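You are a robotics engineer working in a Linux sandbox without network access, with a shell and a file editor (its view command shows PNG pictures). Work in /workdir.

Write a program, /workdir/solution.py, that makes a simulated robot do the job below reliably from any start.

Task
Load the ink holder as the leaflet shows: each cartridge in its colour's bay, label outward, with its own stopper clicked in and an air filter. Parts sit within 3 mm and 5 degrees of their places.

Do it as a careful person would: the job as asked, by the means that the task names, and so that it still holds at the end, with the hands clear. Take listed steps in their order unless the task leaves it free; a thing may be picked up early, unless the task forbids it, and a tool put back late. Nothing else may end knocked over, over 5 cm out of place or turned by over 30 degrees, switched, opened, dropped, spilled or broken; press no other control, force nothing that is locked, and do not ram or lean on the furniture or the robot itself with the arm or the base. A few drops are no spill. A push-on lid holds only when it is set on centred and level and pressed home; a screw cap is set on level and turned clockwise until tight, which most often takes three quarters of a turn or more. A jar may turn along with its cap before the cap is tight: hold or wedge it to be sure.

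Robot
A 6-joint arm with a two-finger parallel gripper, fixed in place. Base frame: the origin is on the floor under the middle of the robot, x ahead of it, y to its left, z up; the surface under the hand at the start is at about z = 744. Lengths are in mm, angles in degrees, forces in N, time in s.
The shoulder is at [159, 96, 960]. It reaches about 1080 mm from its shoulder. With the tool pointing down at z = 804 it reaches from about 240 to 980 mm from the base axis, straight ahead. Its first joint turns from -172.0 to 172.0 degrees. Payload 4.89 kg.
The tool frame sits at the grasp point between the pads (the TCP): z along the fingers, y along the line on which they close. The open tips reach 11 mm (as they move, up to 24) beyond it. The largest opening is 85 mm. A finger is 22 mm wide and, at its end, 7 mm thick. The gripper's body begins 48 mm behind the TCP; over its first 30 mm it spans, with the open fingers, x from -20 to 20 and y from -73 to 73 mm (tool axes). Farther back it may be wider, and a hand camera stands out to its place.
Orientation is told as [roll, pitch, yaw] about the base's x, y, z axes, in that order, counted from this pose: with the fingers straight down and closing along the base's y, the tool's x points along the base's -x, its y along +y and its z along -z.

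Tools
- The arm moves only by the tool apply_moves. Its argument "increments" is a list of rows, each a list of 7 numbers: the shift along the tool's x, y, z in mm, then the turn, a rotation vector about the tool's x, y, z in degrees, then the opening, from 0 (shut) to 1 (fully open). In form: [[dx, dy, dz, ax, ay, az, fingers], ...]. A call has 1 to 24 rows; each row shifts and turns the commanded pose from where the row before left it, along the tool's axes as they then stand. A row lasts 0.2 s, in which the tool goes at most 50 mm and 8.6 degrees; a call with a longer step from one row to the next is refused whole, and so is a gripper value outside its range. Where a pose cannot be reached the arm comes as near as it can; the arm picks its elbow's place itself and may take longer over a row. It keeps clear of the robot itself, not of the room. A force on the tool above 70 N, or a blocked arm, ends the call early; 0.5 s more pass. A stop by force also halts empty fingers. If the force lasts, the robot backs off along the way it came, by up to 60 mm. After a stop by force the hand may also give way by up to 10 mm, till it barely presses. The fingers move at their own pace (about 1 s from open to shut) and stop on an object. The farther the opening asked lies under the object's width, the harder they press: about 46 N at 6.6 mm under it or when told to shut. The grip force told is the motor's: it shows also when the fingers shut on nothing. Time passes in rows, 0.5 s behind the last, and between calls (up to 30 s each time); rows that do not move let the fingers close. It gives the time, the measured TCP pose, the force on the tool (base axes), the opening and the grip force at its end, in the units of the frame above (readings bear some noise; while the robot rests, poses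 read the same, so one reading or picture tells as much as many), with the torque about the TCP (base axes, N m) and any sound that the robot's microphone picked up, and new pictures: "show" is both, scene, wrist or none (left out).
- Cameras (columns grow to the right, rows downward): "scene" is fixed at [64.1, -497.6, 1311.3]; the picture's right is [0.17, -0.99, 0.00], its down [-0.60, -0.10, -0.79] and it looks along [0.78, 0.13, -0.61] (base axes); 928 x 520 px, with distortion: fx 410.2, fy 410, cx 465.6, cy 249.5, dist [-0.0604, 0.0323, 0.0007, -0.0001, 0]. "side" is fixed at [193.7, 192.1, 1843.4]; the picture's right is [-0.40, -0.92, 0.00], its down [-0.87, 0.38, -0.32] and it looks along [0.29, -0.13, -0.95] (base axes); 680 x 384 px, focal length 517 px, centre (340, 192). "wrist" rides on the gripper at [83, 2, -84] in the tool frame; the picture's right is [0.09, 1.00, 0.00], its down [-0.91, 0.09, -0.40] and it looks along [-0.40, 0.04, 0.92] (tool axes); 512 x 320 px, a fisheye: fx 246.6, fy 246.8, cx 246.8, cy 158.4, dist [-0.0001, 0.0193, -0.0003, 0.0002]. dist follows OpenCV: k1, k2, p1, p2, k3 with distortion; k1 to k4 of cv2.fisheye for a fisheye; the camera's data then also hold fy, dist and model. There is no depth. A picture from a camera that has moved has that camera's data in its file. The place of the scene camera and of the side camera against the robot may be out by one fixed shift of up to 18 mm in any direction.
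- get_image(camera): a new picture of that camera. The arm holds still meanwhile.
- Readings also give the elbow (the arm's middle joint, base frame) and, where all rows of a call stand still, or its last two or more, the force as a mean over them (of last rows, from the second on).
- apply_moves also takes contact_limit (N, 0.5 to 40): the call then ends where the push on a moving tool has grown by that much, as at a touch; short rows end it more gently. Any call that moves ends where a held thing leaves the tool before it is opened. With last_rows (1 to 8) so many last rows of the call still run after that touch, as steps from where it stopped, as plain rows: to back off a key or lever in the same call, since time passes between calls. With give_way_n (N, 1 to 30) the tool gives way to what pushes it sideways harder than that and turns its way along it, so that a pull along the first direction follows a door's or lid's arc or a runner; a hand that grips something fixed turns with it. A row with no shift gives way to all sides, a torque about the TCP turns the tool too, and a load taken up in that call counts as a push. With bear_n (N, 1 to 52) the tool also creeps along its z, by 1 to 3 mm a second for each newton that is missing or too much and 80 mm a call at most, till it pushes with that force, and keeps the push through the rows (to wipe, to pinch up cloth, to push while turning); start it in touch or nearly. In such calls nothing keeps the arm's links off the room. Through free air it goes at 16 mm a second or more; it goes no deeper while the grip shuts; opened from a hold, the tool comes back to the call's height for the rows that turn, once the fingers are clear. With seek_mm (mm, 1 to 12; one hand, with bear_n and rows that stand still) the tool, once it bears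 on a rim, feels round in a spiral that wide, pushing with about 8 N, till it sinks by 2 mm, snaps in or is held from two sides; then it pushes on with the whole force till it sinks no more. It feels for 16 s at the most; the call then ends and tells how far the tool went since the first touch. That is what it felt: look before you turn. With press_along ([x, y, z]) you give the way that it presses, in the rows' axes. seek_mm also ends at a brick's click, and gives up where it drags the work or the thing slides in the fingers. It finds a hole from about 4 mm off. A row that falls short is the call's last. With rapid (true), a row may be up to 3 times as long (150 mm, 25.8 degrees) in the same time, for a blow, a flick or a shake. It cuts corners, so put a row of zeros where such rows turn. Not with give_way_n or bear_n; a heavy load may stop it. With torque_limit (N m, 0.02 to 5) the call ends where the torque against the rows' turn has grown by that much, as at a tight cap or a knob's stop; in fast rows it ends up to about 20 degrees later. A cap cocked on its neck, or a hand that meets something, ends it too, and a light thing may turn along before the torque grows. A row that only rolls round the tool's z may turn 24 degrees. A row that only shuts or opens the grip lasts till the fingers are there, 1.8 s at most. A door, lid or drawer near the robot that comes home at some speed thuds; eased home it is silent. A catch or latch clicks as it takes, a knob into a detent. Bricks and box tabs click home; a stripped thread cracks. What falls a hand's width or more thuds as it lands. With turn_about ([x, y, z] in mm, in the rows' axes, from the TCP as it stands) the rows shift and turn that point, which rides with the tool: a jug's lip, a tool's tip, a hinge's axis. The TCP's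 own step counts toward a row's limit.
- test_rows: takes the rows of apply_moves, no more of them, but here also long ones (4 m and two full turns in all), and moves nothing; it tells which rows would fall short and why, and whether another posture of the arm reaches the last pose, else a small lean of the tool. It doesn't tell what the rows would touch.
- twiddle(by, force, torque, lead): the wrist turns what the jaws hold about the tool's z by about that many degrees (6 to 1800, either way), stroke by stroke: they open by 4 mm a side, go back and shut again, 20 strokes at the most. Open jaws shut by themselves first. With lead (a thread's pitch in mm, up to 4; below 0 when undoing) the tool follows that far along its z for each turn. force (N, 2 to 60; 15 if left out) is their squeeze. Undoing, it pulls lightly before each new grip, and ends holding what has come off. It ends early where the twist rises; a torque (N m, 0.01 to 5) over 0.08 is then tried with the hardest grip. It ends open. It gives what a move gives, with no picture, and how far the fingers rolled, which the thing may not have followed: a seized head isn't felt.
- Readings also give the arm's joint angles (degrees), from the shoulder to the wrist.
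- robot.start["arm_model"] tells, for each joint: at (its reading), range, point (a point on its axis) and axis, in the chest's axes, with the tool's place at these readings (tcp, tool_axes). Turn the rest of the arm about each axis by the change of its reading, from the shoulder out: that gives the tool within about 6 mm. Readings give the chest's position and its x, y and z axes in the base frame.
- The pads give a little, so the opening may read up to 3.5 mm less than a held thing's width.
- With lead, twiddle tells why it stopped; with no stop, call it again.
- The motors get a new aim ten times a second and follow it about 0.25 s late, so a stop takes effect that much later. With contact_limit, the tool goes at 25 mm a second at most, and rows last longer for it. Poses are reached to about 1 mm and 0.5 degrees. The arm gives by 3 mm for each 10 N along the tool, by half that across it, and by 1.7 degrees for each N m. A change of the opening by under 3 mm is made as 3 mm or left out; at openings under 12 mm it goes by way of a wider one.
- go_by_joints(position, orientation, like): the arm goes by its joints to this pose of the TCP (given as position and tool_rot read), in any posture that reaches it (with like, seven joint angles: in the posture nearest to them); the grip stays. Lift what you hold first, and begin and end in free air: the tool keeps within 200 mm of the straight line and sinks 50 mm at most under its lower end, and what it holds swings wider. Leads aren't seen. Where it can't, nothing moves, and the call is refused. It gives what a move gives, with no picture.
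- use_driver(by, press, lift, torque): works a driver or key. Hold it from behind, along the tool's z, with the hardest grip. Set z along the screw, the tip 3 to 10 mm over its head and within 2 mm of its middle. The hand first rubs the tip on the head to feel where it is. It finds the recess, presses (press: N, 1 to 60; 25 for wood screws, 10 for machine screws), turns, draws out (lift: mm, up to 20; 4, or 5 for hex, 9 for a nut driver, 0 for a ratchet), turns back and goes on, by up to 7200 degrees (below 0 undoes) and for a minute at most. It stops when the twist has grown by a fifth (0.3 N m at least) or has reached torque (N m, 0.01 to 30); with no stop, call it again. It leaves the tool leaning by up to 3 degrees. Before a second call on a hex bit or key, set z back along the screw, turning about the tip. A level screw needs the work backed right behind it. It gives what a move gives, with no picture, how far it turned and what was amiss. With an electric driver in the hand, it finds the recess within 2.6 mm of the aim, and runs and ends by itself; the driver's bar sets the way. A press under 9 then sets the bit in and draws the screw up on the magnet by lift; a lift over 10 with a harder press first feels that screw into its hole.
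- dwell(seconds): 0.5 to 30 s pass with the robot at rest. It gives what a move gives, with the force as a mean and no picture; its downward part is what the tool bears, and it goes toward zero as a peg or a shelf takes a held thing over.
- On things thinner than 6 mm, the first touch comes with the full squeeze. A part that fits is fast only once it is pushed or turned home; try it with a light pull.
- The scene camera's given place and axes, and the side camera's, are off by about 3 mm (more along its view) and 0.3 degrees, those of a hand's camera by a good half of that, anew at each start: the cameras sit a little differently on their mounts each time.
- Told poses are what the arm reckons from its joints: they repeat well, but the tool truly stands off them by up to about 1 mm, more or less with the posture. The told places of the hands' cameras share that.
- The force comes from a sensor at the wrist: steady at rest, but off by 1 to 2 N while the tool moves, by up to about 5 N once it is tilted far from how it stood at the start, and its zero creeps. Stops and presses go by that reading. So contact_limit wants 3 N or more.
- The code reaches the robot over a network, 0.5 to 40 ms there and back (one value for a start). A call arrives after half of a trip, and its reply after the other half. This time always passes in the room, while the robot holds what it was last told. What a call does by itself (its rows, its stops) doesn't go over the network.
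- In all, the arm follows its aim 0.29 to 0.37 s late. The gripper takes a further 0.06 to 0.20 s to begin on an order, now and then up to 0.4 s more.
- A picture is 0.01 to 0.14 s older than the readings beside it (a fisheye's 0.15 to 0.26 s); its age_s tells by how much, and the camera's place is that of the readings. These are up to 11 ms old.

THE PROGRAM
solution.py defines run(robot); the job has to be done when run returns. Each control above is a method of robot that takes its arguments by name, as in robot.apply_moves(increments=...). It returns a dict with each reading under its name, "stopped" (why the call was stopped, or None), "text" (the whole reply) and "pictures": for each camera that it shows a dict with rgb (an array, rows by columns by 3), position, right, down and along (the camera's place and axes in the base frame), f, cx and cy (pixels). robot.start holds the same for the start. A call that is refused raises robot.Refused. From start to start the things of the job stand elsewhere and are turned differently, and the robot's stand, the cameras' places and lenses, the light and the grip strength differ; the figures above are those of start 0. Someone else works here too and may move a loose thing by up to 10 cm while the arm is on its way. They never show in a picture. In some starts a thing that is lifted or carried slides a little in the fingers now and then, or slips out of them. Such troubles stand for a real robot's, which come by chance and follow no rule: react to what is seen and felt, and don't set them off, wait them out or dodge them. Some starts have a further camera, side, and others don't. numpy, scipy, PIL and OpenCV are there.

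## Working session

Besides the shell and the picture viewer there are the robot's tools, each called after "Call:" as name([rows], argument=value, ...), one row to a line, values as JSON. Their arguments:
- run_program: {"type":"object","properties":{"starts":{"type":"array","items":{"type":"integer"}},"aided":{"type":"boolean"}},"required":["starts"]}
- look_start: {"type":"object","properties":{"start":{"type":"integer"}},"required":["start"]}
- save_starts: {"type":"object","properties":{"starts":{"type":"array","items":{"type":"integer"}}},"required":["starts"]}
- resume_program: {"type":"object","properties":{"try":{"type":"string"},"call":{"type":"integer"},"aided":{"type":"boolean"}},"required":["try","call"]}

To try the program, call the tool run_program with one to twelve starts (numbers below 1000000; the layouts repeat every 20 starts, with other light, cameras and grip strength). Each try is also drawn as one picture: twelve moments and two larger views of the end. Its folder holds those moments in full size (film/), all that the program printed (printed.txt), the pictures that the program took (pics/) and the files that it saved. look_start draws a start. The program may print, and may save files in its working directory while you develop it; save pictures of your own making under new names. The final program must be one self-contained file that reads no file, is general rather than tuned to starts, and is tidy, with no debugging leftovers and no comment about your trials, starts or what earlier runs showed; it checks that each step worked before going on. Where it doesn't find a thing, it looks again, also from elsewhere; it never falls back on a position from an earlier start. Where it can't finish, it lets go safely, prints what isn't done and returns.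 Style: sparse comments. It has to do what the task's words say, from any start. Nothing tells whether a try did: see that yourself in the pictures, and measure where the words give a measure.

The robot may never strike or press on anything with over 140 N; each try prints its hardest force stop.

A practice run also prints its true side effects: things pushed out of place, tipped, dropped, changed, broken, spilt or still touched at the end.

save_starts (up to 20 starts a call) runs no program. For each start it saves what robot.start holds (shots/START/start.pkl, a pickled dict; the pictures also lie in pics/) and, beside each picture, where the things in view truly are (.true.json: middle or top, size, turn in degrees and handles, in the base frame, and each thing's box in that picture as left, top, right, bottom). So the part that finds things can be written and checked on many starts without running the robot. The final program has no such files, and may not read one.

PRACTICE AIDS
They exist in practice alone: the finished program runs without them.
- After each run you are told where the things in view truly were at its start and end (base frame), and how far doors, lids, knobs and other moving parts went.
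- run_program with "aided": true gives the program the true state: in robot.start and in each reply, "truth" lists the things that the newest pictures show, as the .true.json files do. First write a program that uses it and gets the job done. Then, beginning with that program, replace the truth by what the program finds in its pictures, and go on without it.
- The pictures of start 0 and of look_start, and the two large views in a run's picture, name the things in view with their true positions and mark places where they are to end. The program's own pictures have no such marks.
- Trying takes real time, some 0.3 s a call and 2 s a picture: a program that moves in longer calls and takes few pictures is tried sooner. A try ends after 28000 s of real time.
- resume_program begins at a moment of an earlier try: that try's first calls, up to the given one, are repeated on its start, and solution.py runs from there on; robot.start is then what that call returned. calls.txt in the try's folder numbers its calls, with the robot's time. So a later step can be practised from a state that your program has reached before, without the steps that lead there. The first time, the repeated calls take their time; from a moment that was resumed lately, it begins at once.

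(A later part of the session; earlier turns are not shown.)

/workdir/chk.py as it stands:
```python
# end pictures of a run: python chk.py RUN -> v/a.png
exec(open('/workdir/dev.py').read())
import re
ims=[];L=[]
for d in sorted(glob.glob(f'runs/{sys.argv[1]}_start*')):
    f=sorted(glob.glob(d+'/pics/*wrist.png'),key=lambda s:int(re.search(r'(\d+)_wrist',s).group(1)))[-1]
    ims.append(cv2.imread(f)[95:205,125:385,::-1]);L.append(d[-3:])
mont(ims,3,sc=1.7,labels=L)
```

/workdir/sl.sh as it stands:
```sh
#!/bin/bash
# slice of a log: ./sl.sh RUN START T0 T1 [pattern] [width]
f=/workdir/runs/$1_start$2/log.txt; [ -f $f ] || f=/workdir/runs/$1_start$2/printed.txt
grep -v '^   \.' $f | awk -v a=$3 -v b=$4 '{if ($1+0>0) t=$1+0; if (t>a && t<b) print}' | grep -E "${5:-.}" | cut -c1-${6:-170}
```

View /workdir/v/a.png

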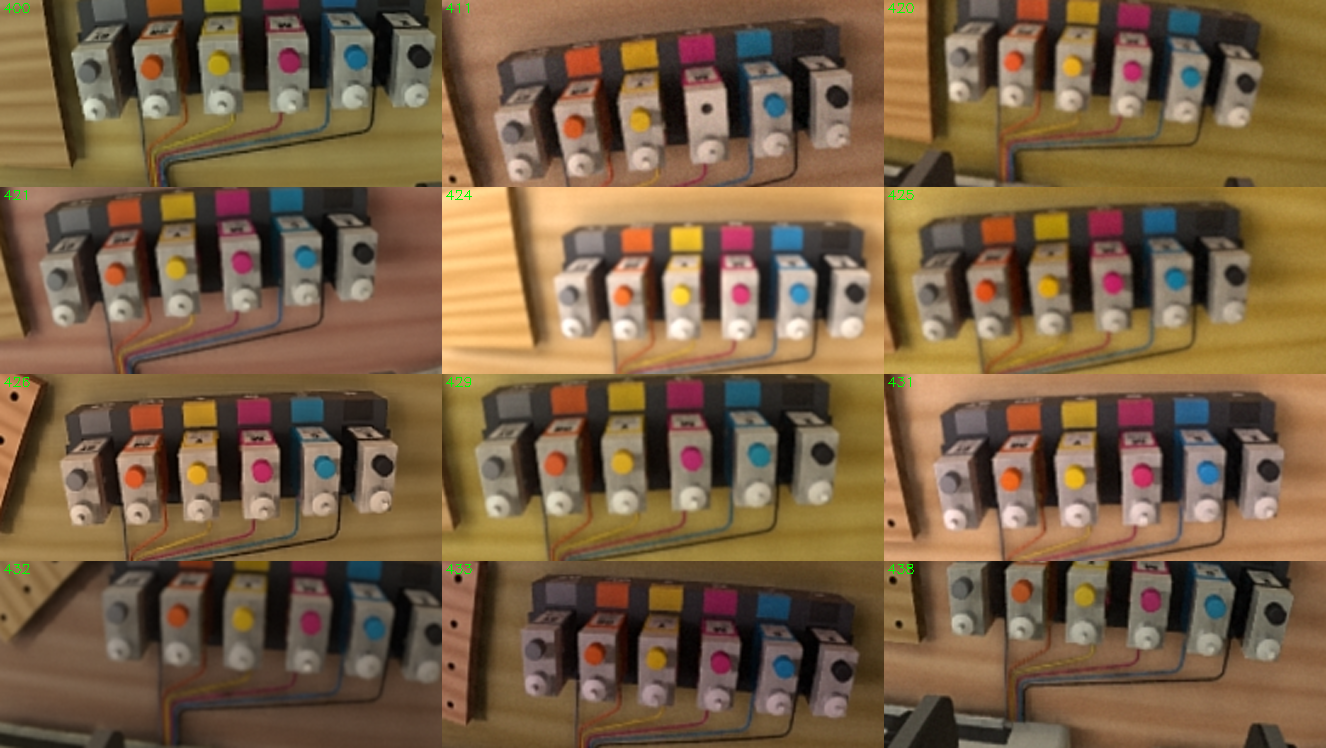

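Call:
run_program(starts=[411,451,440,449,443,446,448,450,452,455,456,459])

```text
start 411: the program ran to its end; ended at 2201 s after 1026 calls; force stops 0; side effects: none; picture: runs/031_start411/film.png
truly, at the start (base frame, mm): black ink cartridge middle [520.0, -10.0, 778.0], turned 176.0 degrees; air filter middle [629.0, -124.0, 746.0], turned -161.0 degrees; cyan ink cartridge middle [917.0, 319.0, 778.0], turned 6.0 degrees; air filter middle [819.0, -459.0, 746.0], turned -131.0 degrees; magenta ink cartridge middle [726.0, 271.0, 778.0], turned -16.0 degrees; air filter middle [768.0, -239.0, 740.0], turned -9.0 degrees; yellow ink cartridge middle [820.0, 177.0, 778.0], turned -179.0 degrees; air filter middle [580.0, -533.0, 746.0], turned -94.0 degrees; orange ink cartridge middle [823.0, 31.0, 778.0], turned 80.0 degrees; air filter middle [489.0, -219.0, 746.0], turned 121.0 degrees; grey ink cartridge middle [606.0, 194.0, 778.0], turned -93.0 degrees; air filter middle [771.0, -310.0, 746.0], turned -138.0 degrees; black stopper middle [551.0, -469.0, 738.0], turned 3.0 degrees; cyan stopper middle [775.0, -562.0, 738.0], turned -99.0 degrees; magenta stopper middle [863.0, -235.0, 740.0], turned 65.0 degrees; yellow stopper middle [819.0, -144.0, 738.0], turned 88.0 degrees
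truly, at the end (base frame, mm): black ink cartridge middle [733.0, -19.0, 790.0], turned -97.0 degrees; air filter middle [742.0, -68.0, 840.0], turned -161.0 degrees; cyan ink cartridge middle [728.0, -66.0, 790.0], turned -97.0 degrees; air filter middle [747.0, -21.0, 840.0], turned -130.0 degrees; magenta ink cartridge middle [721.0, -113.0, 790.0], turned -97.0 degrees; air filter middle [725.0, -208.0, 840.0], turned 74.0 degrees; yellow ink cartridge middle [716.0, -159.0, 790.0], turned -97.0 degrees; air filter middle [730.0, -161.0, 840.0], turned -94.0 degrees; orange ink cartridge middle [711.0, -206.0, 790.0], turned -97.0 degrees; air filter middle [736.0, -115.0, 840.0], turned 120.0 degrees; grey ink cartridge middle [704.0, -253.0, 790.0], turned -97.0 degrees; air filter middle [719.0, -255.0, 840.0], turned -106.0 degrees; black stopper middle [718.0, -17.0, 839.0], turned 124.0 degrees; cyan stopper middle [713.0, -65.0, 839.0], turned 133.0 degrees; magenta stopper middle [707.0, -111.0, 839.0], turned -138.0 degrees; yellow stopper middle [701.0, -158.0, 839.0], turned -19.0 degrees
The holder is loaded.

start 451: the program ran to its end; ended at 1816 s after 843 calls; force stops 0; side effects: none; picture: runs/031_start451/film.png
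truly, at the start (base frame, mm): black ink cartridge middle [520.0, -10.0, 778.0], turned 176.0 degrees; air filter middle [628.0, -124.0, 746.0], turned -161.0 degrees; cyan ink cartridge middle [917.0, 319.0, 778.0], turned 6.0 degrees; air filter middle [819.0, -460.0, 746.0], turned -131.0 degrees; magenta ink cartridge middle [726.0, 271.0, 778.0], turned -16.0 degrees; air filter middle [769.0, -250.0, 740.0], turned -8.0 degrees; yellow ink cartridge middle [820.0, 177.0, 778.0], turned -179.0 degrees; air filter middle [580.0, -533.0, 746.0], turned -94.0 degrees; orange ink cartridge middle [823.0, 31.0, 778.0], turned 80.0 degrees; air filter middle [489.0, -219.0, 746.0], turned 121.0 degrees; grey ink cartridge middle [606.0, 194.0, 778.0], turned -93.0 degrees; air filter middle [771.0, -310.0, 746.0], turned -138.0 degrees; black stopper middle [551.0, -469.0, 738.0], turned 3.0 degrees; cyan stopper middle [775.0, -563.0, 738.0], turned -99.0 degrees; magenta stopper middle [834.0, -227.0, 742.0], turned 85.0 degrees; yellow stopper middle [803.0, -139.0, 738.0], turned -1.0 degrees
truly, at the end (base frame, mm): black ink cartridge middle [733.0, -20.0, 790.0], turned -97.0 degrees; air filter middle [741.0, -68.0, 840.0], turned -161.0 degrees; cyan ink cartridge middle [727.0, -66.0, 790.0], turned -97.0 degrees; air filter middle [725.0, -208.0, 840.0], turned -131.0 degrees; magenta ink cartridge middle [721.0, -113.0, 790.0], turned -97.0 degrees; air filter middle [736.0, -115.0, 840.0], turned 109.0 degrees; yellow ink cartridge middle [717.0, -159.0, 790.0], turned -96.0 degrees; air filter middle [720.0, -255.0, 840.0], turned -94.0 degrees; orange ink cartridge middle [711.0, -206.0, 790.0], turned -97.0 degrees; air filter middle [731.0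, -161.0, 840.0], turned 131.0 degrees; grey ink cartridge middle [705.0, -253.0, 790.0], turned -97.0 degrees; air filter middle [747.0, -21.0, 840.0], turned -138.0 degrees; black stopper middle [718.0, -18.0, 839.0], turned 150.0 degrees; cyan stopper middle [713.0, -65.0, 839.0], turned 133.0 degrees; magenta stopper middle [707.0, -111.0, 839.0], turned 20.0 degrees; yellow stopper middle [702.0, -158.0, 839.0], turned -69.0 degrees
The holder is loaded.

start 440: the program ran to its end; ended at 2146 s after 998 calls; force stops 0; side effects: none; picture: runs/031_start440/film.png
truly, at the start (base frame, mm): black ink cartridge middle [398.0, -54.0, 792.0], turned -179.0 degrees; air filter middle [590.0, -17.0, 772.0], turned -105.0 degrees; cyan ink cartridge middle [553.0, 124.0, 792.0], turned 72.0 degrees; air filter middle [367.0, -329.0, 760.0], turned -72.0 degrees; magenta ink cartridge middle [605.0, 357.0, 792.0], turned 160.0 degrees; air filter middle [345.0, -273.0, 760.0], turned -126.0 degrees; yellow ink cartridge middle [704.0, 160.0, 792.0], turned -150.0 degrees; air filter middle [643.0, -577.0, 760.0], turned 111.0 degrees; orange ink cartridge middle [502.0, 260.0, 792.0], turned -115.0 degrees; air filter middle [432.0, -208.0, 760.0], turned -125.0 degrees; grey ink cartridge middle [568.0, 283.0, 792.0], turned -11.0 degrees; air filter middle [717.0, -154.0, 754.0], turned 67.0 degrees; black stopper middle [456.0, -105.0, 752.0], turned 102.0 degrees; cyan stopper middle [418.0, -383.0, 752.0], turned -139.0 degrees; magenta stopper middle [686.0, -232.0, 752.0], turned 10.0 degrees; yellow stopper middle [487.0, -23.0, 752.0], turned -61.0 degrees
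truly, at the end (base frame, mm): black ink cartridge middle [576.0, 25.0, 804.0], turned -94.0 degrees; air filter middle [581.0, -117.0, 854.0], turned 95.0 degrees; cyan ink cartridge middle [573.0, -22.0, 804.0], turned -94.0 degrees; air filter middle [584.0, -69.0, 854.0], turned -71.0 degrees; magenta ink cartridge middle [570.0, -69.0, 804.0], turned -94.0 degrees; air filter middle [587.0, -23.0, 854.0], turned -125.0 degrees; yellow ink cartridge middle [567.0, -115.0, 804.0], turned -93.0 degrees; air filter middle [579.0, -163.0, 854.0], turned 112.0 degrees; orange ink cartridge middle [564.0, -162.0, 804.0], turned -93.0 degrees; air filter middle [576.0, -210.0, 854.0], turned -123.0 degrees; grey ink cartridge middle [561.0, -209.0, 804.0], turned -94.0 degrees; air filter middle [590.0, 24.0, 854.0], turned 96.0 degrees; black stopper middle [561.0, 26.0, 853.0], turned 124.0 degrees; cyan stopper middle [558.0, -21.0, 853.0], turned 137.0 degrees; magenta stopper middle [555.0, -68.0, 853.0], turned -124.0 degrees; yellow stopper middle [553.0, -115.0, 853.0], turned -162.0 degrees
The holder is loaded.

start 449: the program ran to its end; ended at 1873 s after 849 calls; force stops 0; side effects: none; picture: runs/031_start449/film.png
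truly, at the start (base frame, mm): black ink cartridge middle [716.0, 265.0, 779.0], turned -66.0 degrees; air filter middle [824.0, -29.0, 741.0], turned -14.0 degrees; cyan ink cartridge middle [733.0, 357.0, 779.0], turned -92.0 degrees; air filter middle [917.0, -226.0, 747.0], turned 97.0 degrees; magenta ink cartridge middle [843.0, 335.0, 779.0], turned 71.0 degrees; air filter middle [913.0, -315.0, 747.0], turned 172.0 degrees; yellow ink cartridge middle [643.0, 257.0, 779.0], turned 13.0 degrees; air filter middle [827.0, 13.0, 741.0], turned -73.0 degrees; orange ink cartridge middle [829.0, 208.0, 779.0], turned 74.0 degrees; air filter middle [819.0, -400.0, 747.0], turned 15.0 degrees; grey ink cartridge middle [602.0, -23.0, 779.0], turned 44.0 degrees; air filter middle [910.0, -175.0, 747.0], turned 120.0 degrees; black stopper middle [654.0, -377.0, 739.0], turned -18.0 degrees; cyan stopper middle [856.0, -171.0, 739.0], turned 122.0 degrees; magenta stopper middle [892.0, -118.0, 739.0], turned -168.0 degrees; yellow stopper middle [909.0, 1.0, 739.0], turned 74.0 degrees
truly, at the end (base frame, mm): black ink cartridge middle [737.0, 132.0, 791.0], turned -85.0 degrees; air filter middle [760.0, 39.0, 841.0], turned 85.0 degrees; cyan ink cartridge middle [741.0, 85.0, 791.0], turned -85.0 degrees; air filter middle [764.0, -7.0, 841.0], turned 97.0 degrees; magenta ink cartridge middle [746.0, 38.0, 791.0], turned -85.0 degrees; air filter middle [768.0, -55.0, 841.0], turned 171.0 degrees; yellow ink cartridge middle [749.0, -9.0, 791.0], turned -85.0 degrees; air filter middle [756.0, 86.0, 841.0], turned 85.0 degrees; orange ink cartridge middle [754.0, -56.0, 791.0], turned -85.0 degrees; air filter middle [773.0, -101.0, 841.0], turned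 15.0 degrees; grey ink cartridge middle [758.0, -103.0, 791.0], turned -85.0 degrees; air filter middle [751.0, 133.0, 841.0], turned 120.0 degrees; black stopper middle [722.0, 131.0, 841.0], turned -175.0 degrees; cyan stopper middle [727.0, 83.0, 841.0], turned 149.0 degrees; magenta stopper middle [731.0, 37.0, 841.0], turned -89.0 degrees; yellow stopper middle [735.0, -10.0, 841.0], turned -121.0 degrees
The holder is loaded.

start 443: the program ran to its end; ended at 1572 s after 715 calls; force stops 0; side effects: none; picture: runs/031_start443/film.png
truly, at the start (base frame, mm): black ink cartridge middle [515.0, 231.0, 782.0], turned -108.0 degrees; air filter middle [510.0, -9.0, 750.0], turned 179.0 degrees; cyan ink cartridge middle [709.0, 343.0, 782.0], turned 153.0 degrees; air filter middle [769.0, -5.0, 750.0], turned 24.0 degrees; magenta ink cartridge middle [700.0, 202.0, 782.0], turned -73.0 degrees; air filter middle [700.0, -68.0, 750.0], turned -24.0 degrees; yellow ink cartridge middle [422.0, 148.0, 782.0], turned -84.0 degrees; air filter middle [509.0, -114.0, 750.0], turned 96.0 degrees; orange ink cartridge middle [801.0, -18.0, 782.0], turned 24.0 degrees; air filter middle [768.0, -232.0, 750.0], turned 114.0 degrees; grey ink cartridge middle [615.0, 431.0, 782.0], turned 23.0 degrees; air filter middle [764.0, -295.0, 750.0], turned 42.0 degrees; black stopper middle [529.0, -418.0, 742.0], turned -87.0 degrees; cyan stopper middle [470.0, -141.0, 742.0], turned 93.0 degrees; magenta stopper middle [764.0, -347.0, 742.0], turned 92.0 degrees; yellow stopper middle [696.0, -397.0, 742.0], turned 127.0 degrees
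truly, at the end (base frame, mm): black ink cartridge middle [618.0, 90.0, 794.0], turned -87.0 degrees; air filter middle [634.0, 43.0, 844.0], turned 179.0 degrees; cyan ink cartridge middle [620.0, 43.0, 794.0], turned -87.0 degrees; air filter middle [642.0, -144.0, 844.0], turned -27.0 degrees; magenta ink cartridge middle [621.0, -4.0, 794.0], turned -87.0 degrees; air filter middle [632.0, 90.0, 844.0], turned -23.0 degrees; yellow ink cartridge middle [624.0, -50.0, 794.0], turned -87.0 degrees; air filter middle [636.0, -3.0, 844.0], turned 96.0 degrees; orange ink cartridge middle [626.0, -98.0, 794.0], turned -87.0 degrees; air filter middle [638.0, -49.0, 844.0], turned 114.0 degrees; grey ink cartridge middle [627.0, -145.0, 794.0], turned -87.0 degrees; air filter middle [641.0, -97.0, 844.0], turned 42.0 degrees; black stopper middle [603.0, 89.0, 843.0], turned 148.0 degrees; cyan stopper middle [605.0, 42.0, 843.0], turned 147.0 degrees; magenta stopper middle [607.0, -5.0, 843.0], turned 167.0 degrees; yellow stopper middle [609.0, -51.0, 843.0], turned -148.0 degrees
The holder is loaded.

start 446: the program ran to its end; ended at 1401 s after 697 calls; force stops 0; side effects: none; picture: runs/031_start446/film.png
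truly, at the start (base frame, mm): black ink cartridge middle [433.0, 446.0, 787.0], turned 77.0 degrees; air filter middle [770.0, -93.0, 755.0], turned 5.0 degrees; cyan ink cartridge middle [679.0, 403.0, 787.0], turned 124.0 degrees; air filter middle [734.0, 78.0, 749.0], turned -69.0 degrees; magenta ink cartridge middle [735.0, 352.0, 787.0], turned -152.0 degrees; air filter middle [705.0, -28.0, 755.0], turned -21.0 degrees; yellow ink cartridge middle [748.0, 242.0, 787.0], turned -11.0 degrees; air filter middle [490.0, -10.0, 755.0], turned -94.0 degrees; orange ink cartridge middle [503.0, 237.0, 787.0], turned -131.0 degrees; air filter middle [798.0, -196.0, 755.0], turned -32.0 degrees; grey ink cartridge middle [584.0, 589.0, 787.0], turned -24.0 degrees; air filter middle [495.0, 80.0, 755.0], turned 52.0 degrees; black stopper middle [511.0, 153.0, 747.0], turned -74.0 degrees; cyan stopper middle [715.0, -232.0, 747.0], turned -41.0 degrees; magenta stopper middle [725.0, -270.0, 747.0], turned -87.0 degrees; yellow stopper middle [559.0, 120.0, 747.0], turned -87.0 degrees
truly, at the end (base frame, mm): black ink cartridge middle [606.0, 238.0, 799.0], turned -83.0 degrees; air filter middle [643.0, 53.0, 850.0], turned 4.0 degrees; cyan ink cartridge middle [611.0, 192.0, 799.0], turned -84.0 degrees; air filter middle [632.0, 148.0, 850.0], turned -93.0 degrees; magenta ink cartridge middle [617.0, 146.0, 799.0], turned -84.0 degrees; air filter middle [621.0, 240.0, 850.0], turned -20.0 degrees; yellow ink cartridge middle [623.0, 99.0, 799.0], turned -83.0 degrees; air filter middle [637.0, 100.0, 850.0], turned -93.0 degrees; orange ink cartridge middle [628.0, 52.0, 799.0], turned -83.0 degrees; air filter middle [648.0, 7.0, 850.0], turned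 -32.0 degrees; grey ink cartridge middle [633.0, 5.0, 799.0], turned -83.0 degrees; air filter middle [626.0, 194.0, 850.0], turned 52.0 degrees; black stopper middle [592.0, 237.0, 849.0], turned -155.0 degrees; cyan stopper middle [597.0, 190.0, 849.0], turned -174.0 degrees; magenta stopper middle [603.0, 144.0, 849.0], turned 150.0 degrees; yellow stopper middle [608.0, 97.0, 849.0], turned 164.0 degrees
The holder is loaded.

start 448: the program ran to its end; ended at 2035 s after 918 calls; force stops 0; side effects: none; picture: runs/031_start448/film.png
truly, at the start (base frame, mm): black ink cartridge middle [498.0, 73.0, 787.0], turned 76.0 degrees; air filter middle [515.0, -122.0, 755.0], turned 132.0 degrees; cyan ink cartridge middle [795.0, -17.0, 787.0], turned -136.0 degrees; air filter middle [540.0, -485.0, 755.0], turned -10.0 degrees; magenta ink cartridge middle [690.0, 257.0, 787.0], turned -71.0 degrees; air filter middle [830.0, -598.0, 755.0], turned 41.0 degrees; yellow ink cartridge middle [450.0, -82.0, 787.0], turned 3.0 degrees; air filter middle [838.0, -457.0, 755.0], turned -54.0 degrees; orange ink cartridge middle [640.0, 135.0, 787.0], turned -113.0 degrees; air filter middle [489.0, -317.0, 755.0], turned 110.0 degrees; grey ink cartridge middle [525.0, -1.0, 787.0], turned -146.0 degrees; air filter middle [634.0, -365.0, 755.0], turned -40.0 degrees; black stopper middle [613.0, -249.0, 747.0], turned 85.0 degrees; cyan stopper middle [825.0, -343.0, 747.0], turned -12.0 degrees; magenta stopper middle [822.0, -500.0, 747.0], turned -149.0 degrees; yellow stopper middle [707.0, -343.0, 747.0], turned -108.0 degrees
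truly, at the end (base frame, mm): black ink cartridge middle [660.0, -55.0, 799.0], turned -86.0 degrees; air filter middle [678.0, -100.0, 849.0], turned 132.0 degrees; cyan ink cartridge middle [664.0, -101.0, 799.0], turned -86.0 degrees; air filter middle [688.0, -241.0, 849.0], turned -9.0 degrees; magenta ink cartridge middle [666.0, -148.0, 799.0], turned -86.0 degrees; air filter middle [691.0, -288.0, 849.0], turned 56.0 degrees; yellow ink cartridge middle [670.0, -196.0, 799.0], turned -86.0 degrees; air filter middle [685.0, -195.0, 849.0], turned -54.0 degrees; orange ink cartridge middle [674.0, -242.0, 799.0], turned -86.0 degrees; air filter middle [681.0, -147.0, 849.0], turned 110.0 degrees; grey ink cartridge middle [676.0, -289.0, 799.0], turned -86.0 degrees; air filter middle [674.0, -54.0, 849.0], turned 35.0 degrees; black stopper middle [645.0, -56.0, 849.0], turned -178.0 degrees; cyan stopper middle [649.0, -102.0, 849.0], turned 159.0 degrees; magenta stopper middle [652.0, -149.0, 849.0], turned -179.0 degrees; yellow stopper middle [656.0, -197.0, 849.0], turned -176.0 degrees
The holder is loaded.

start 450: the program ran to its end; ended at 1759 s after 847 calls; force stops 0; side effects: none; picture: runs/031_start450/film.png
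truly, at the start (base frame, mm): black ink cartridge middle [460.0, 434.0, 783.0], turned 48.0 degrees; air filter middle [814.0, 134.0, 751.0], turned 38.0 degrees; cyan ink cartridge middle [743.0, 310.0, 783.0], turned -126.0 degrees; air filter middle [445.0, 25.0, 751.0], turned -10.0 degrees; magenta ink cartridge middle [681.0, 420.0, 783.0], turned -34.0 degrees; air filter middle [503.0, -13.0, 751.0], turned -55.0 degrees; yellow ink cartridge middle [607.0, 453.0, 783.0], turned 26.0 degrees; air filter middle [780.0, -18.0, 751.0], turned 59.0 degrees; orange ink cartridge middle [512.0, 324.0, 783.0], turned 116.0 degrees; air filter middle [568.0, -68.0, 751.0], turned -136.0 degrees; grey ink cartridge middle [582.0, 376.0, 783.0], turned -17.0 degrees; air filter middle [751.0, -323.0, 751.0], turned 0.0 degrees; black stopper middle [535.0, -268.0, 743.0], turned -25.0 degrees; cyan stopper middle [592.0, 120.0, 743.0], turned -105.0 degrees; magenta stopper middle [556.0, 7.0, 743.0], turned -20.0 degrees; yellow stopper middle [627.0, -268.0, 746.0], turned 160.0 degrees
truly, at the end (base frame, mm): black ink cartridge middle [644.0, 222.0, 795.0], turned -85.0 degrees; air filter middle [663.0, 177.0, 845.0], turned 39.0 degrees; cyan ink cartridge middle [648.0, 176.0, 795.0], turned -85.0 degrees; air filter middle [675.0, 37.0, 845.0], turned -10.0 degrees; magenta ink cartridge middle [653.0, 129.0, 795.0], turned -85.0 degrees; air filter middle [671.0, 84.0, 845.0], turned -55.0 degrees; yellow ink cartridge middle [656.0, 82.0, 795.0], turned -85.0 degrees; air filter middle [667.0, 131.0, 845.0], turned 60.0 degrees; orange ink cartridge middle [660.0, 35.0, 795.0], turned -85.0 degrees; air filter middle [659.0, 224.0, 845.0], turned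 -136.0 degrees; grey ink cartridge middle [664.0, -12.0, 795.0], turned -85.0 degrees; air filter middle [678.0, -10.0, 845.0], turned 0.0 degrees; black stopper middle [630.0, 221.0, 845.0], turned -176.0 degrees; cyan stopper middle [634.0, 175.0, 845.0], turned -153.0 degrees; magenta stopper middle [638.0, 128.0, 845.0], turned 132.0 degrees; yellow stopper middle [642.0, 81.0, 845.0], turned -83.0 degrees
The holder is loaded.

start 452: the program ran to its end; ended at 1665 s after 804 calls; force stops 0; side effects: none; picture: runs/031_start452/film.png
truly, at the start (base frame, mm): black ink cartridge middle [852.0, 470.0, 797.0], turned 45.0 degrees; air filter middle [832.0, 96.0, 759.0], turned -170.0 degrees; cyan ink cartridge middle [735.0, 288.0, 797.0], turned -5.0 degrees; air filter middle [798.0, 41.0, 765.0], turned -132.0 degrees; magenta ink cartridge middle [627.0, 292.0, 797.0], turned 176.0 degrees; air filter middle [871.0, -131.0, 765.0], turned -140.0 degrees; yellow ink cartridge middle [655.0, 398.0, 797.0], turned 155.0 degrees; air filter middle [611.0, -33.0, 765.0], turned -178.0 degrees; orange ink cartridge middle [825.0, 406.0, 797.0], turned -106.0 degrees; air filter middle [573.0, 39.0, 765.0], turned 149.0 degrees; grey ink cartridge middle [896.0, 225.0, 797.0], turned -144.0 degrees; air filter middle [570.0, -139.0, 765.0], turned 146.0 degrees; black stopper middle [814.0, -332.0, 757.0], turned -161.0 degrees; cyan stopper middle [786.0, -139.0, 757.0], turned 101.0 degrees; magenta stopper middle [738.0, -20.0, 769.0], turned 173.0 degrees; yellow stopper middle [844.0, 16.0, 757.0], turned -158.0 degrees
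truly, at the end (base frame, mm): black ink cartridge middle [742.0, 166.0, 809.0], turned -91.0 degrees; air filter middle [756.0, 118.0, 859.0], turned 170.0 degrees; cyan ink cartridge middle [741.0, 119.0, 809.0], turned -91.0 degrees; air filter middle [756.0, 166.0, 859.0], turned -132.0 degrees; magenta ink cartridge middle [739.0, 72.0, 809.0], turned -91.0 degrees; air filter middle [753.0, -23.0, 859.0], turned -140.0 degrees; yellow ink cartridge middle [739.0, 25.0, 809.0], turned -91.0 degrees; air filter middle [754.0, 25.0, 859.0], turned -178.0 degrees; orange ink cartridge middle [739.0, -22.0, 809.0], turned -91.0 degrees; air filter middle [754.0, 72.0, 859.0], turned 149.0 degrees; grey ink cartridge middle [738.0, -69.0, 809.0], turned -91.0 degrees; air filter middle [753.0, -70.0, 859.0], turned 147.0 degrees; black stopper middle [727.0, 166.0, 858.0], turned -147.0 degrees; cyan stopper middle [727.0, 119.0, 858.0], turned -155.0 degrees; magenta stopper middle [725.0, 72.0, 858.0], turned 132.0 degrees; yellow stopper middle [725.0, 26.0, 858.0], turned 67.0 degrees
The holder is loaded.

start 455: the program ran to its end; ended at 2290 s after 1132 calls; force stops 0; side effects: none; picture: runs/031_start455/film.png
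truly, at the start (base frame, mm): black ink cartridge middle [605.0, 293.0, 778.0], turned 51.0 degrees; air filter middle [789.0, -44.0, 740.0], turned -32.0 degrees; cyan ink cartridge middle [856.0, 185.0, 778.0], turned -28.0 degrees; air filter middle [573.0, -140.0, 746.0], turned -82.0 degrees; magenta ink cartridge middle [520.0, -29.0, 778.0], turned -158.0 degrees; air filter middle [638.0, -204.0, 746.0], turned -121.0 degrees; yellow ink cartridge middle [608.0, 161.0, 778.0], turned -110.0 degrees; air filter middle [803.0, -215.0, 746.0], turned -165.0 degrees; orange ink cartridge middle [600.0, -62.0, 778.0], turned 9.0 degrees; air filter middle [632.0, -145.0, 746.0], turned 150.0 degrees; grey ink cartridge middle [839.0, 297.0, 778.0], turned 30.0 degrees; air filter middle [556.0, -237.0, 746.0], turned -1.0 degrees; black stopper middle [704.0, -63.0, 750.0], turned -174.0 degrees; cyan stopper middle [669.0, 45.0, 738.0], turned -152.0 degrees; magenta stopper middle [818.0, -413.0, 738.0], turned 166.0 degrees; yellow stopper middle [687.0, -237.0, 738.0], turned -89.0 degrees
truly, at the end (base frame, mm): black ink cartridge middle [734.0, 76.0, 790.0], turned -95.0 degrees; air filter middle [745.0, 28.0, 840.0], turned 111.0 degrees; cyan ink cartridge middle [730.0, 30.0, 790.0], turned -95.0 degrees; air filter middle [738.0, -65.0, 840.0], turned -82.0 degrees; magenta ink cartridge middle [727.0, -17.0, 790.0], turned -95.0 degrees; air filter middle [734.0, -112.0, 840.0], turned -121.0 degrees; yellow ink cartridge middle [723.0, -64.0, 790.0], turned -94.0 degrees; air filter middle [748.0, 75.0, 840.0], turned -165.0 degrees; orange ink cartridge middle [719.0, -111.0, 790.0], turned -95.0 degrees; air filter middle [741.0, -19.0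, 840.0], turned 149.0 degrees; grey ink cartridge middle [716.0, -158.0, 790.0], turned -95.0 degrees; air filter middle [731.0, -159.0, 840.0], turned -1.0 degrees; black stopper middle [719.0, 78.0, 839.0], turned 76.0 degrees; cyan stopper middle [715.0, 31.0, 839.0], turned 157.0 degrees; magenta stopper middle [712.0, -16.0, 839.0], turned 141.0 degrees; yellow stopper middle [708.0, -63.0, 839.0], turned 147.0 degrees
The holder is loaded.

start 456: the program ran to its end; ended at 1899 s after 892 calls; force stops 0; side effects: none; picture: runs/031_start456/film.png
truly, at the start (base frame, mm): black ink cartridge middle [485.0, 318.0, 781.0], turned -58.0 degrees; air filter middle [623.0, -459.0, 749.0], turned 121.0 degrees; cyan ink cartridge middle [667.0, 385.0, 781.0], turned -180.0 degrees; air filter middle [407.0, -346.0, 743.0], turned 161.0 degrees; magenta ink cartridge middle [474.0, 114.0, 781.0], turned -146.0 degrees; air filter middle [705.0, -204.0, 749.0], turned 178.0 degrees; yellow ink cartridge middle [654.0, 205.0, 781.0], turned 175.0 degrees; air filter middle [382.0, -397.0, 749.0], turned 153.0 degrees; orange ink cartridge middle [461.0, 246.0, 781.0], turned 91.0 degrees; air filter middle [458.0, -52.0, 749.0], turned 116.0 degrees; grey ink cartridge middle [760.0, 132.0, 781.0], turned 179.0 degrees; air filter middle [713.0, -383.0, 749.0], turned -70.0 degrees; black stopper middle [470.0, -1.0, 741.0], turned -42.0 degrees; cyan stopper middle [537.0, -127.0, 741.0], turned 74.0 degrees; magenta stopper middle [721.0, -299.0, 741.0], turned -5.0 degrees; yellow stopper middle [437.0, -96.0, 741.0], turned -71.0 degrees
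truly, at the end (base frame, mm): black ink cartridge middle [627.0, 97.0, 793.0], turned -91.0 degrees; air filter middle [640.0, 3.0, 843.0], turned 121.0 degrees; cyan ink cartridge middle [626.0, 50.0, 793.0], turned -91.0 degrees; air filter middle [638.0, -44.0, 843.0], turned 170.0 degrees; magenta ink cartridge middle [625.0, 4.0, 793.0], turned -91.0 degrees; air filter middle [642.0, 97.0, 843.0], turned 178.0 degrees; yellow ink cartridge middle [624.0, -44.0, 793.0], turned -91.0 degrees; air filter middle [637.0, -92.0, 843.0], turned 152.0 degrees; orange ink cartridge middle [622.0, -91.0, 793.0], turned -91.0 degrees; air filter middle [640.0, 50.0, 843.0], turned 116.0 degrees; grey ink cartridge middle [622.0, -138.0, 793.0], turned -91.0 degrees; air filter middle [636.0, -138.0, 843.0], turned 151.0 degrees; black stopper middle [613.0, 98.0, 843.0], turned 178.0 degrees; cyan stopper middle [611.0, 51.0, 843.0], turned 132.0 degrees; magenta stopper middle [611.0, 4.0, 843.0], turned 155.0 degrees; yellow stopper middle [610.0, -43.0, 843.0], turned 179.0 degrees
The holder is loaded.

start 459: the program ran to its end; ended at 1604 s after 758 calls; force stops 0; side effects: none; picture: runs/031_start459/film.png
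truly, at the start (base frame, mm): black ink cartridge middle [809.0, 455.0, 789.0], turned -175.0 degrees; air filter middle [692.0, -444.0, 757.0], turned 136.0 degrees; cyan ink cartridge middle [676.0, 383.0, 789.0], turned 101.0 degrees; air filter middle [739.0, -167.0, 757.0], turned -113.0 degrees; magenta ink cartridge middle [812.0, 251.0, 789.0], turned 92.0 degrees; air filter middle [539.0, -52.0, 757.0], turned 80.0 degrees; yellow ink cartridge middle [518.0, 186.0, 789.0], turned 80.0 degrees; air filter middle [436.0, -52.0, 757.0], turned -152.0 degrees; orange ink cartridge middle [657.0, 251.0, 789.0], turned -83.0 degrees; air filter middle [541.0, -97.0, 757.0], turned 20.0 degrees; grey ink cartridge middle [538.0, 305.0, 789.0], turned -180.0 degrees; air filter middle [436.0, -167.0, 757.0], turned -90.0 degrees; black stopper middle [613.0, -164.0, 749.0], turned 3.0 degrees; cyan stopper middle [761.0, -218.0, 749.0], turned 73.0 degrees; magenta stopper middle [587.0, -26.0, 749.0], turned -140.0 degrees; yellow stopper middle [741.0, 48.0, 749.0], turned 66.0 degrees
truly, at the end (base frame, mm): black ink cartridge middle [670.0, 132.0, 801.0], turned -95.0 degrees; air filter middle [663.0, -104.0, 851.0], turned 135.0 degrees; cyan ink cartridge middle [666.0, 85.0, 801.0], turned -95.0 degrees; air filter middle [684.0, 130.0, 851.0], turned -113.0 degrees; magenta ink cartridge middle [662.0, 38.0, 801.0], turned -95.0 degrees; air filter middle [680.0, 83.0, 851.0], turned 81.0 degrees; yellow ink cartridge middle [657.0, -9.0, 801.0], turned -95.0 degrees; air filter middle [672.0, -10.0, 851.0], turned -153.0 degrees; orange ink cartridge middle [653.0, -56.0, 801.0], turned -95.0 degrees; air filter middle [676.0, 36.0, 851.0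], turned 20.0 degrees; grey ink cartridge middle [649.0, -103.0, 801.0], turned -95.0 degrees; air filter middle [668.0, -58.0, 851.0], turned -90.0 degrees; black stopper middle [655.0, 133.0, 851.0], turned -135.0 degrees; cyan stopper middle [651.0, 86.0, 851.0], turned -137.0 degrees; magenta stopper middle [648.0, 39.0, 851.0], turned 131.0 degrees; yellow stopper middle [643.0, -8.0, 851.0], turned 132.0 degrees
The holder is loaded.
```

```bash
cd /workdir && export OMP_NUM_THREADS=1 && rm -rf src_031 && cp -r src src_031; python chk.py 031; for d in runs/031_*; do echo "== ${d: -3}"; grep -E "Setback|drag|inspect False|NO WAY" $d/log.txt | cut -c1-90; done
```

```text
== 411
 403 Setback: the fingers met something.
 474 Setback: there is no room to grip a stopper.
 989 inspect False filter None [  78.7 -166.8   18. ] tilt 0 head -180 
== 440
 162 Setback: there is no room to grip a filter.
 194 Setback: the fingers met something.
1091 Setback: it slipped out of the fingers.
1116 inspect False filter None [23.1 75.6 30. ] tilt 0 head 0 
== 443
== 446
== 448
1407 inspect False stopper orange [-124.5 -130.     7.5] tilt 90 head 151 [-2.  6.  7.]
1429 Setback: the fingers met something.
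1451 Setback: the fingers met something.
1473 Setback: the fingers met something.
1495 Setback: the fingers met something.
1764 drag [-23.   55.4   0. ] left 4.5 [-21.7  55.2 -15.5] [-0.7 -3.8  5.3]
1791 inspect False stopper grey [-148.4   27.3    7.5] tilt 90 head -1 [-3. -0. -1.]
== 449
  90 NO WAY [ 135.2 -294.1  230.2] [ 135. -148.  230.]
 317 Setback: the fingers did not close on it as planned.
 346 inspect False stopper magenta [ 137.6 -141.9    7.5] tilt 90 head 98 [-3. 12. -7.]
== 450
 649 Setback: it slipped out of the fingers.
1613 Setback: it has slid in the fingers.
== 451
 330 Setback: there is no room to grip a stopper.
== 452
 251 Setback: there is no room to grip a stopper.
 476 NO WAY [112.9 421.8  89.2] [  4.3 117.5 140.9]
 484 Setback: the arm cannot get there.
 484 NO WAY [123.  410.6 134. ] [-146.7  400.    89.2]
 492 NO WAY [116.7 415.2 132.9] [-146.7  375.    89.2]
 507 NO WAY [117.9 413.6 119.9] [117.9 413.6 119.9]
 516 NO WAY [117.9 413.4 133.3] [133.9 414.3 183.1]
== 455
 242 Setback: the fingers met something.
 842 Setback: it slipped out of the fingers.
 977 Setback: it slipped out of the fingers.
== 456
 294 Setback: there is no room to grip a stopper.
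 939 Setback: the fingers did not close on it as planned.
 964 inspect False filter None [ 104.4 -360.3   18. ] tilt 0 head 0 
== 459
```

View /workdir/v/a.png

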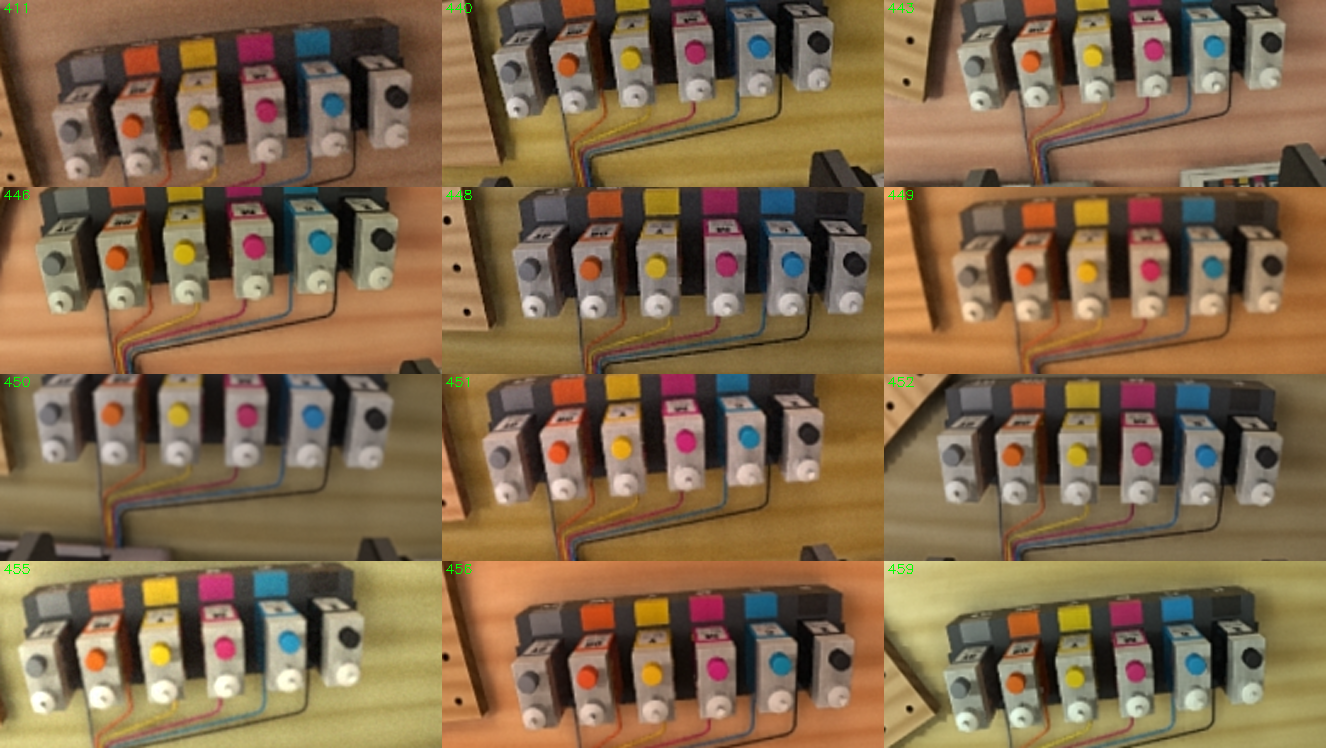

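```bash
cd /workdir && ./sl.sh 031 448 1380 2040 'search|inspect|met |take|drag|DONE' 230 | cut -c1-210; echo; ./sl.sh 031 452 425 600 '.' 200 | cut -c1-190
```

```text
1385 DONE stopper yellow
1407 inspect False stopper orange [-124.5 -130.     7.5] tilt 90 head 151 [-2.  6.  7.]
1419 inspect True stopper grey [-125.4  -28.2    7.5] tilt 90 head -1 [-3. -0. -1.]
1429 met 12.53 [-116.1  -28.    39.4] (array([ 0.2, 18.2, -0. ]), -0.7536372222278904) [ 0.8 -0.3  1.4] stopped in row 10: the force on the tool changed by as much as was asked; the commanded pose now lies on t
1429 Setback: the fingers met something.
1441 inspect True stopper grey [-125.7  -28.2    7.5] tilt 90 head 1 [-3. -0. -1.]
1451 met 12.23 [-115.7  -28.3   39.1] (array([-0.5, 18. ,  0. ]), 0.8780396971946268) [ 0.2 -0.   1.7] stopped in row 10: the force on the tool changed by as much as was asked; the commanded pose now lies on th
1451 Setback: the fingers met something.
1463 inspect True stopper grey [-125.5  -28.2    7.5] tilt 90 head -1 [-2. -0. -1.]
1473 met 12.63 [-116.2  -28.7   39.5] (array([-0. , 18.1,  0. ]), -0.80585337977503) [ 0.1 -0.1  1.8] stopped in row 10: the force on the tool changed by as much as was asked; the commanded pose now lies on the
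1473 Setback: the fingers met something.
1485 inspect True stopper grey [-125.7  -28.3    7.5] tilt 90 head -0 [-3. -0. -1.]
1495 met 12.83 [-125.4  -28.2   37.5] (array([-0.1,  0.1,  0. ]), -0.35354995572098596) [-0.  -0.1  1.8] stopped in row 9: the force on the tool changed by as much as was asked; the commanded pose now lies on t
1495 Setback: the fingers met something.
1577 search [('s', 'orange', -117, -51, 8, 90), ('s', 'grey', -126, -28, 8, 90)]
1620 inspect True stopper orange [-116.3  -50.9    7.5] tilt 90 head -0 [-3.  6.  7.]
1641 take stopper orange sq False lean 90 hold 4.0 [ 0.  4. 17.] -> [ 0.1  3.9 17. ] left -1.2 open 34.0 w 20.1 91.6
1670 inspect True stopper orange [-152.8 -100.6    7.5] tilt 90 head 179 [-4.  7.  8.]
1688 take stopper orange sq True lean -72 hold 3.1 [-3.   0.  21.3] -> [-3.   0.  21.3] left -1.0 open 29.0 w 14.8 92.0
1734 DONE stopper orange
1747 inspect True stopper grey [-125.4  -28.2    7.5] tilt 90 head -1 [-3. -0. -1.]
1764 drag [-23.   55.4   0. ] left 4.5 [-21.7  55.2 -15.5] [-0.7 -3.8  5.3]
1791 inspect False stopper grey [-148.4   27.3    7.5] tilt 90 head -1 [-3. -0. -1.]
1871 search [('s', 'grey', -128, -21, 8, 90)]
1913 inspect True stopper grey [-127.8  -20.7    7.5] tilt 90 head 1 [-2. -0. -1.]
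1931 take stopper grey sq True lean 96 hold 4.5 [ 0.   0.  18.3] -> [ 0.3 -0.5 18.3] left -1.0 open 29.0 w 14.8 91.8
1963 inspect True stopper grey [-153.9  -24.1    7.5] tilt 90 head -179 [-2. -0. -1.]
1980 take stopper grey sq True lean -72 hold 3.1 [-3.   0.  21.3] -> [-3.4 -0.  21.4] left -0.9 open 29.0 w 14.8 91.8
2028 DONE stopper grey

 428 inspect True stopper magenta [-110.6   29.3    7.5] tilt 90 head 92 [-3. 11. -7.]
 447 fish left -0.0 [-0.3 -0.1  0.3] 0.0
 463 inspect True cartridge black [111.7 422.8  95. ] tilt 0 head 136 
 476 take cartridge black sq True lean -15 hold 3.7 [ 0.  -0.  -6.1] -> [-0.1  0.2 -6. ] left 0.1 open 42.0 w 28.1 47.1
 476 NO WAY [112.9 421.8  89.2] [  4.3 117.5 140.9]
 484 TEXT out of reach, approached as far as the arm can: row 6 (row 6: joint 3 at its end (1 is at the shoulder); short by 15.0 mm and 6.0 degrees)
 484 Setback: the arm cannot get there.
 484 NO WAY [123.  410.6 134. ] [-146.7  400.    89.2]
 492 TEXT out of reach, approached as far as the arm can: row 3 (row 3: joint 3 at its end (1 is at the shoulder); short by 7.0 mm and 3.0 degrees)
 492 NO WAY [116.7 415.2 132.9] [-146.7  375.    89.2]
 500 TEXT out of reach, approached as far as the arm can: row 3 (row 3: joint 3 at its end (1 is at the shoulder); short by 13.0 mm and 0.0 degrees)
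 507 NO WAY [117.9 413.6 119.9] [117.9 413.6 119.9]
 516 NO WAY [117.9 413.4 133.3] [133.9 414.3 183.1]
 533 inspect True cartridge black [117.  415.3  95.6] tilt 0 head 127 
 545 take cartridge black sq True lean 15 hold 3.4 [  0.    0.  -10.1] -> [ 0.8 -0.  -9.2] left 1.0 open 70.0 w 55.9 47.4
 555   grip 0.83 [-2.4 -0.1  1.5] [0.  0.3 0. ] 55.9 true None
 560   feel 3 left 27.2 of 33.7 [-0.3 -0.2 27.2] [-0.1 -3.  -1.3] 55.9
 564   seat left -0.9 [ 0.5 -5.7  3.8]
 574 inspect True cartridge black [  6.7 117.5 107. ] tilt 0 head -0 
 574 DONE cartridge black
 582 inspect True cartridge cyan [ -2.1 239.   95. ] tilt 0 head 86 
 596 take cartridge cyan sq True lean 0 hold 3.7 [-0.   0.  -6.1] -> [ 0.2  0.4 -5.3] left 0.8 open 42.0 w 28.1 46.7
```

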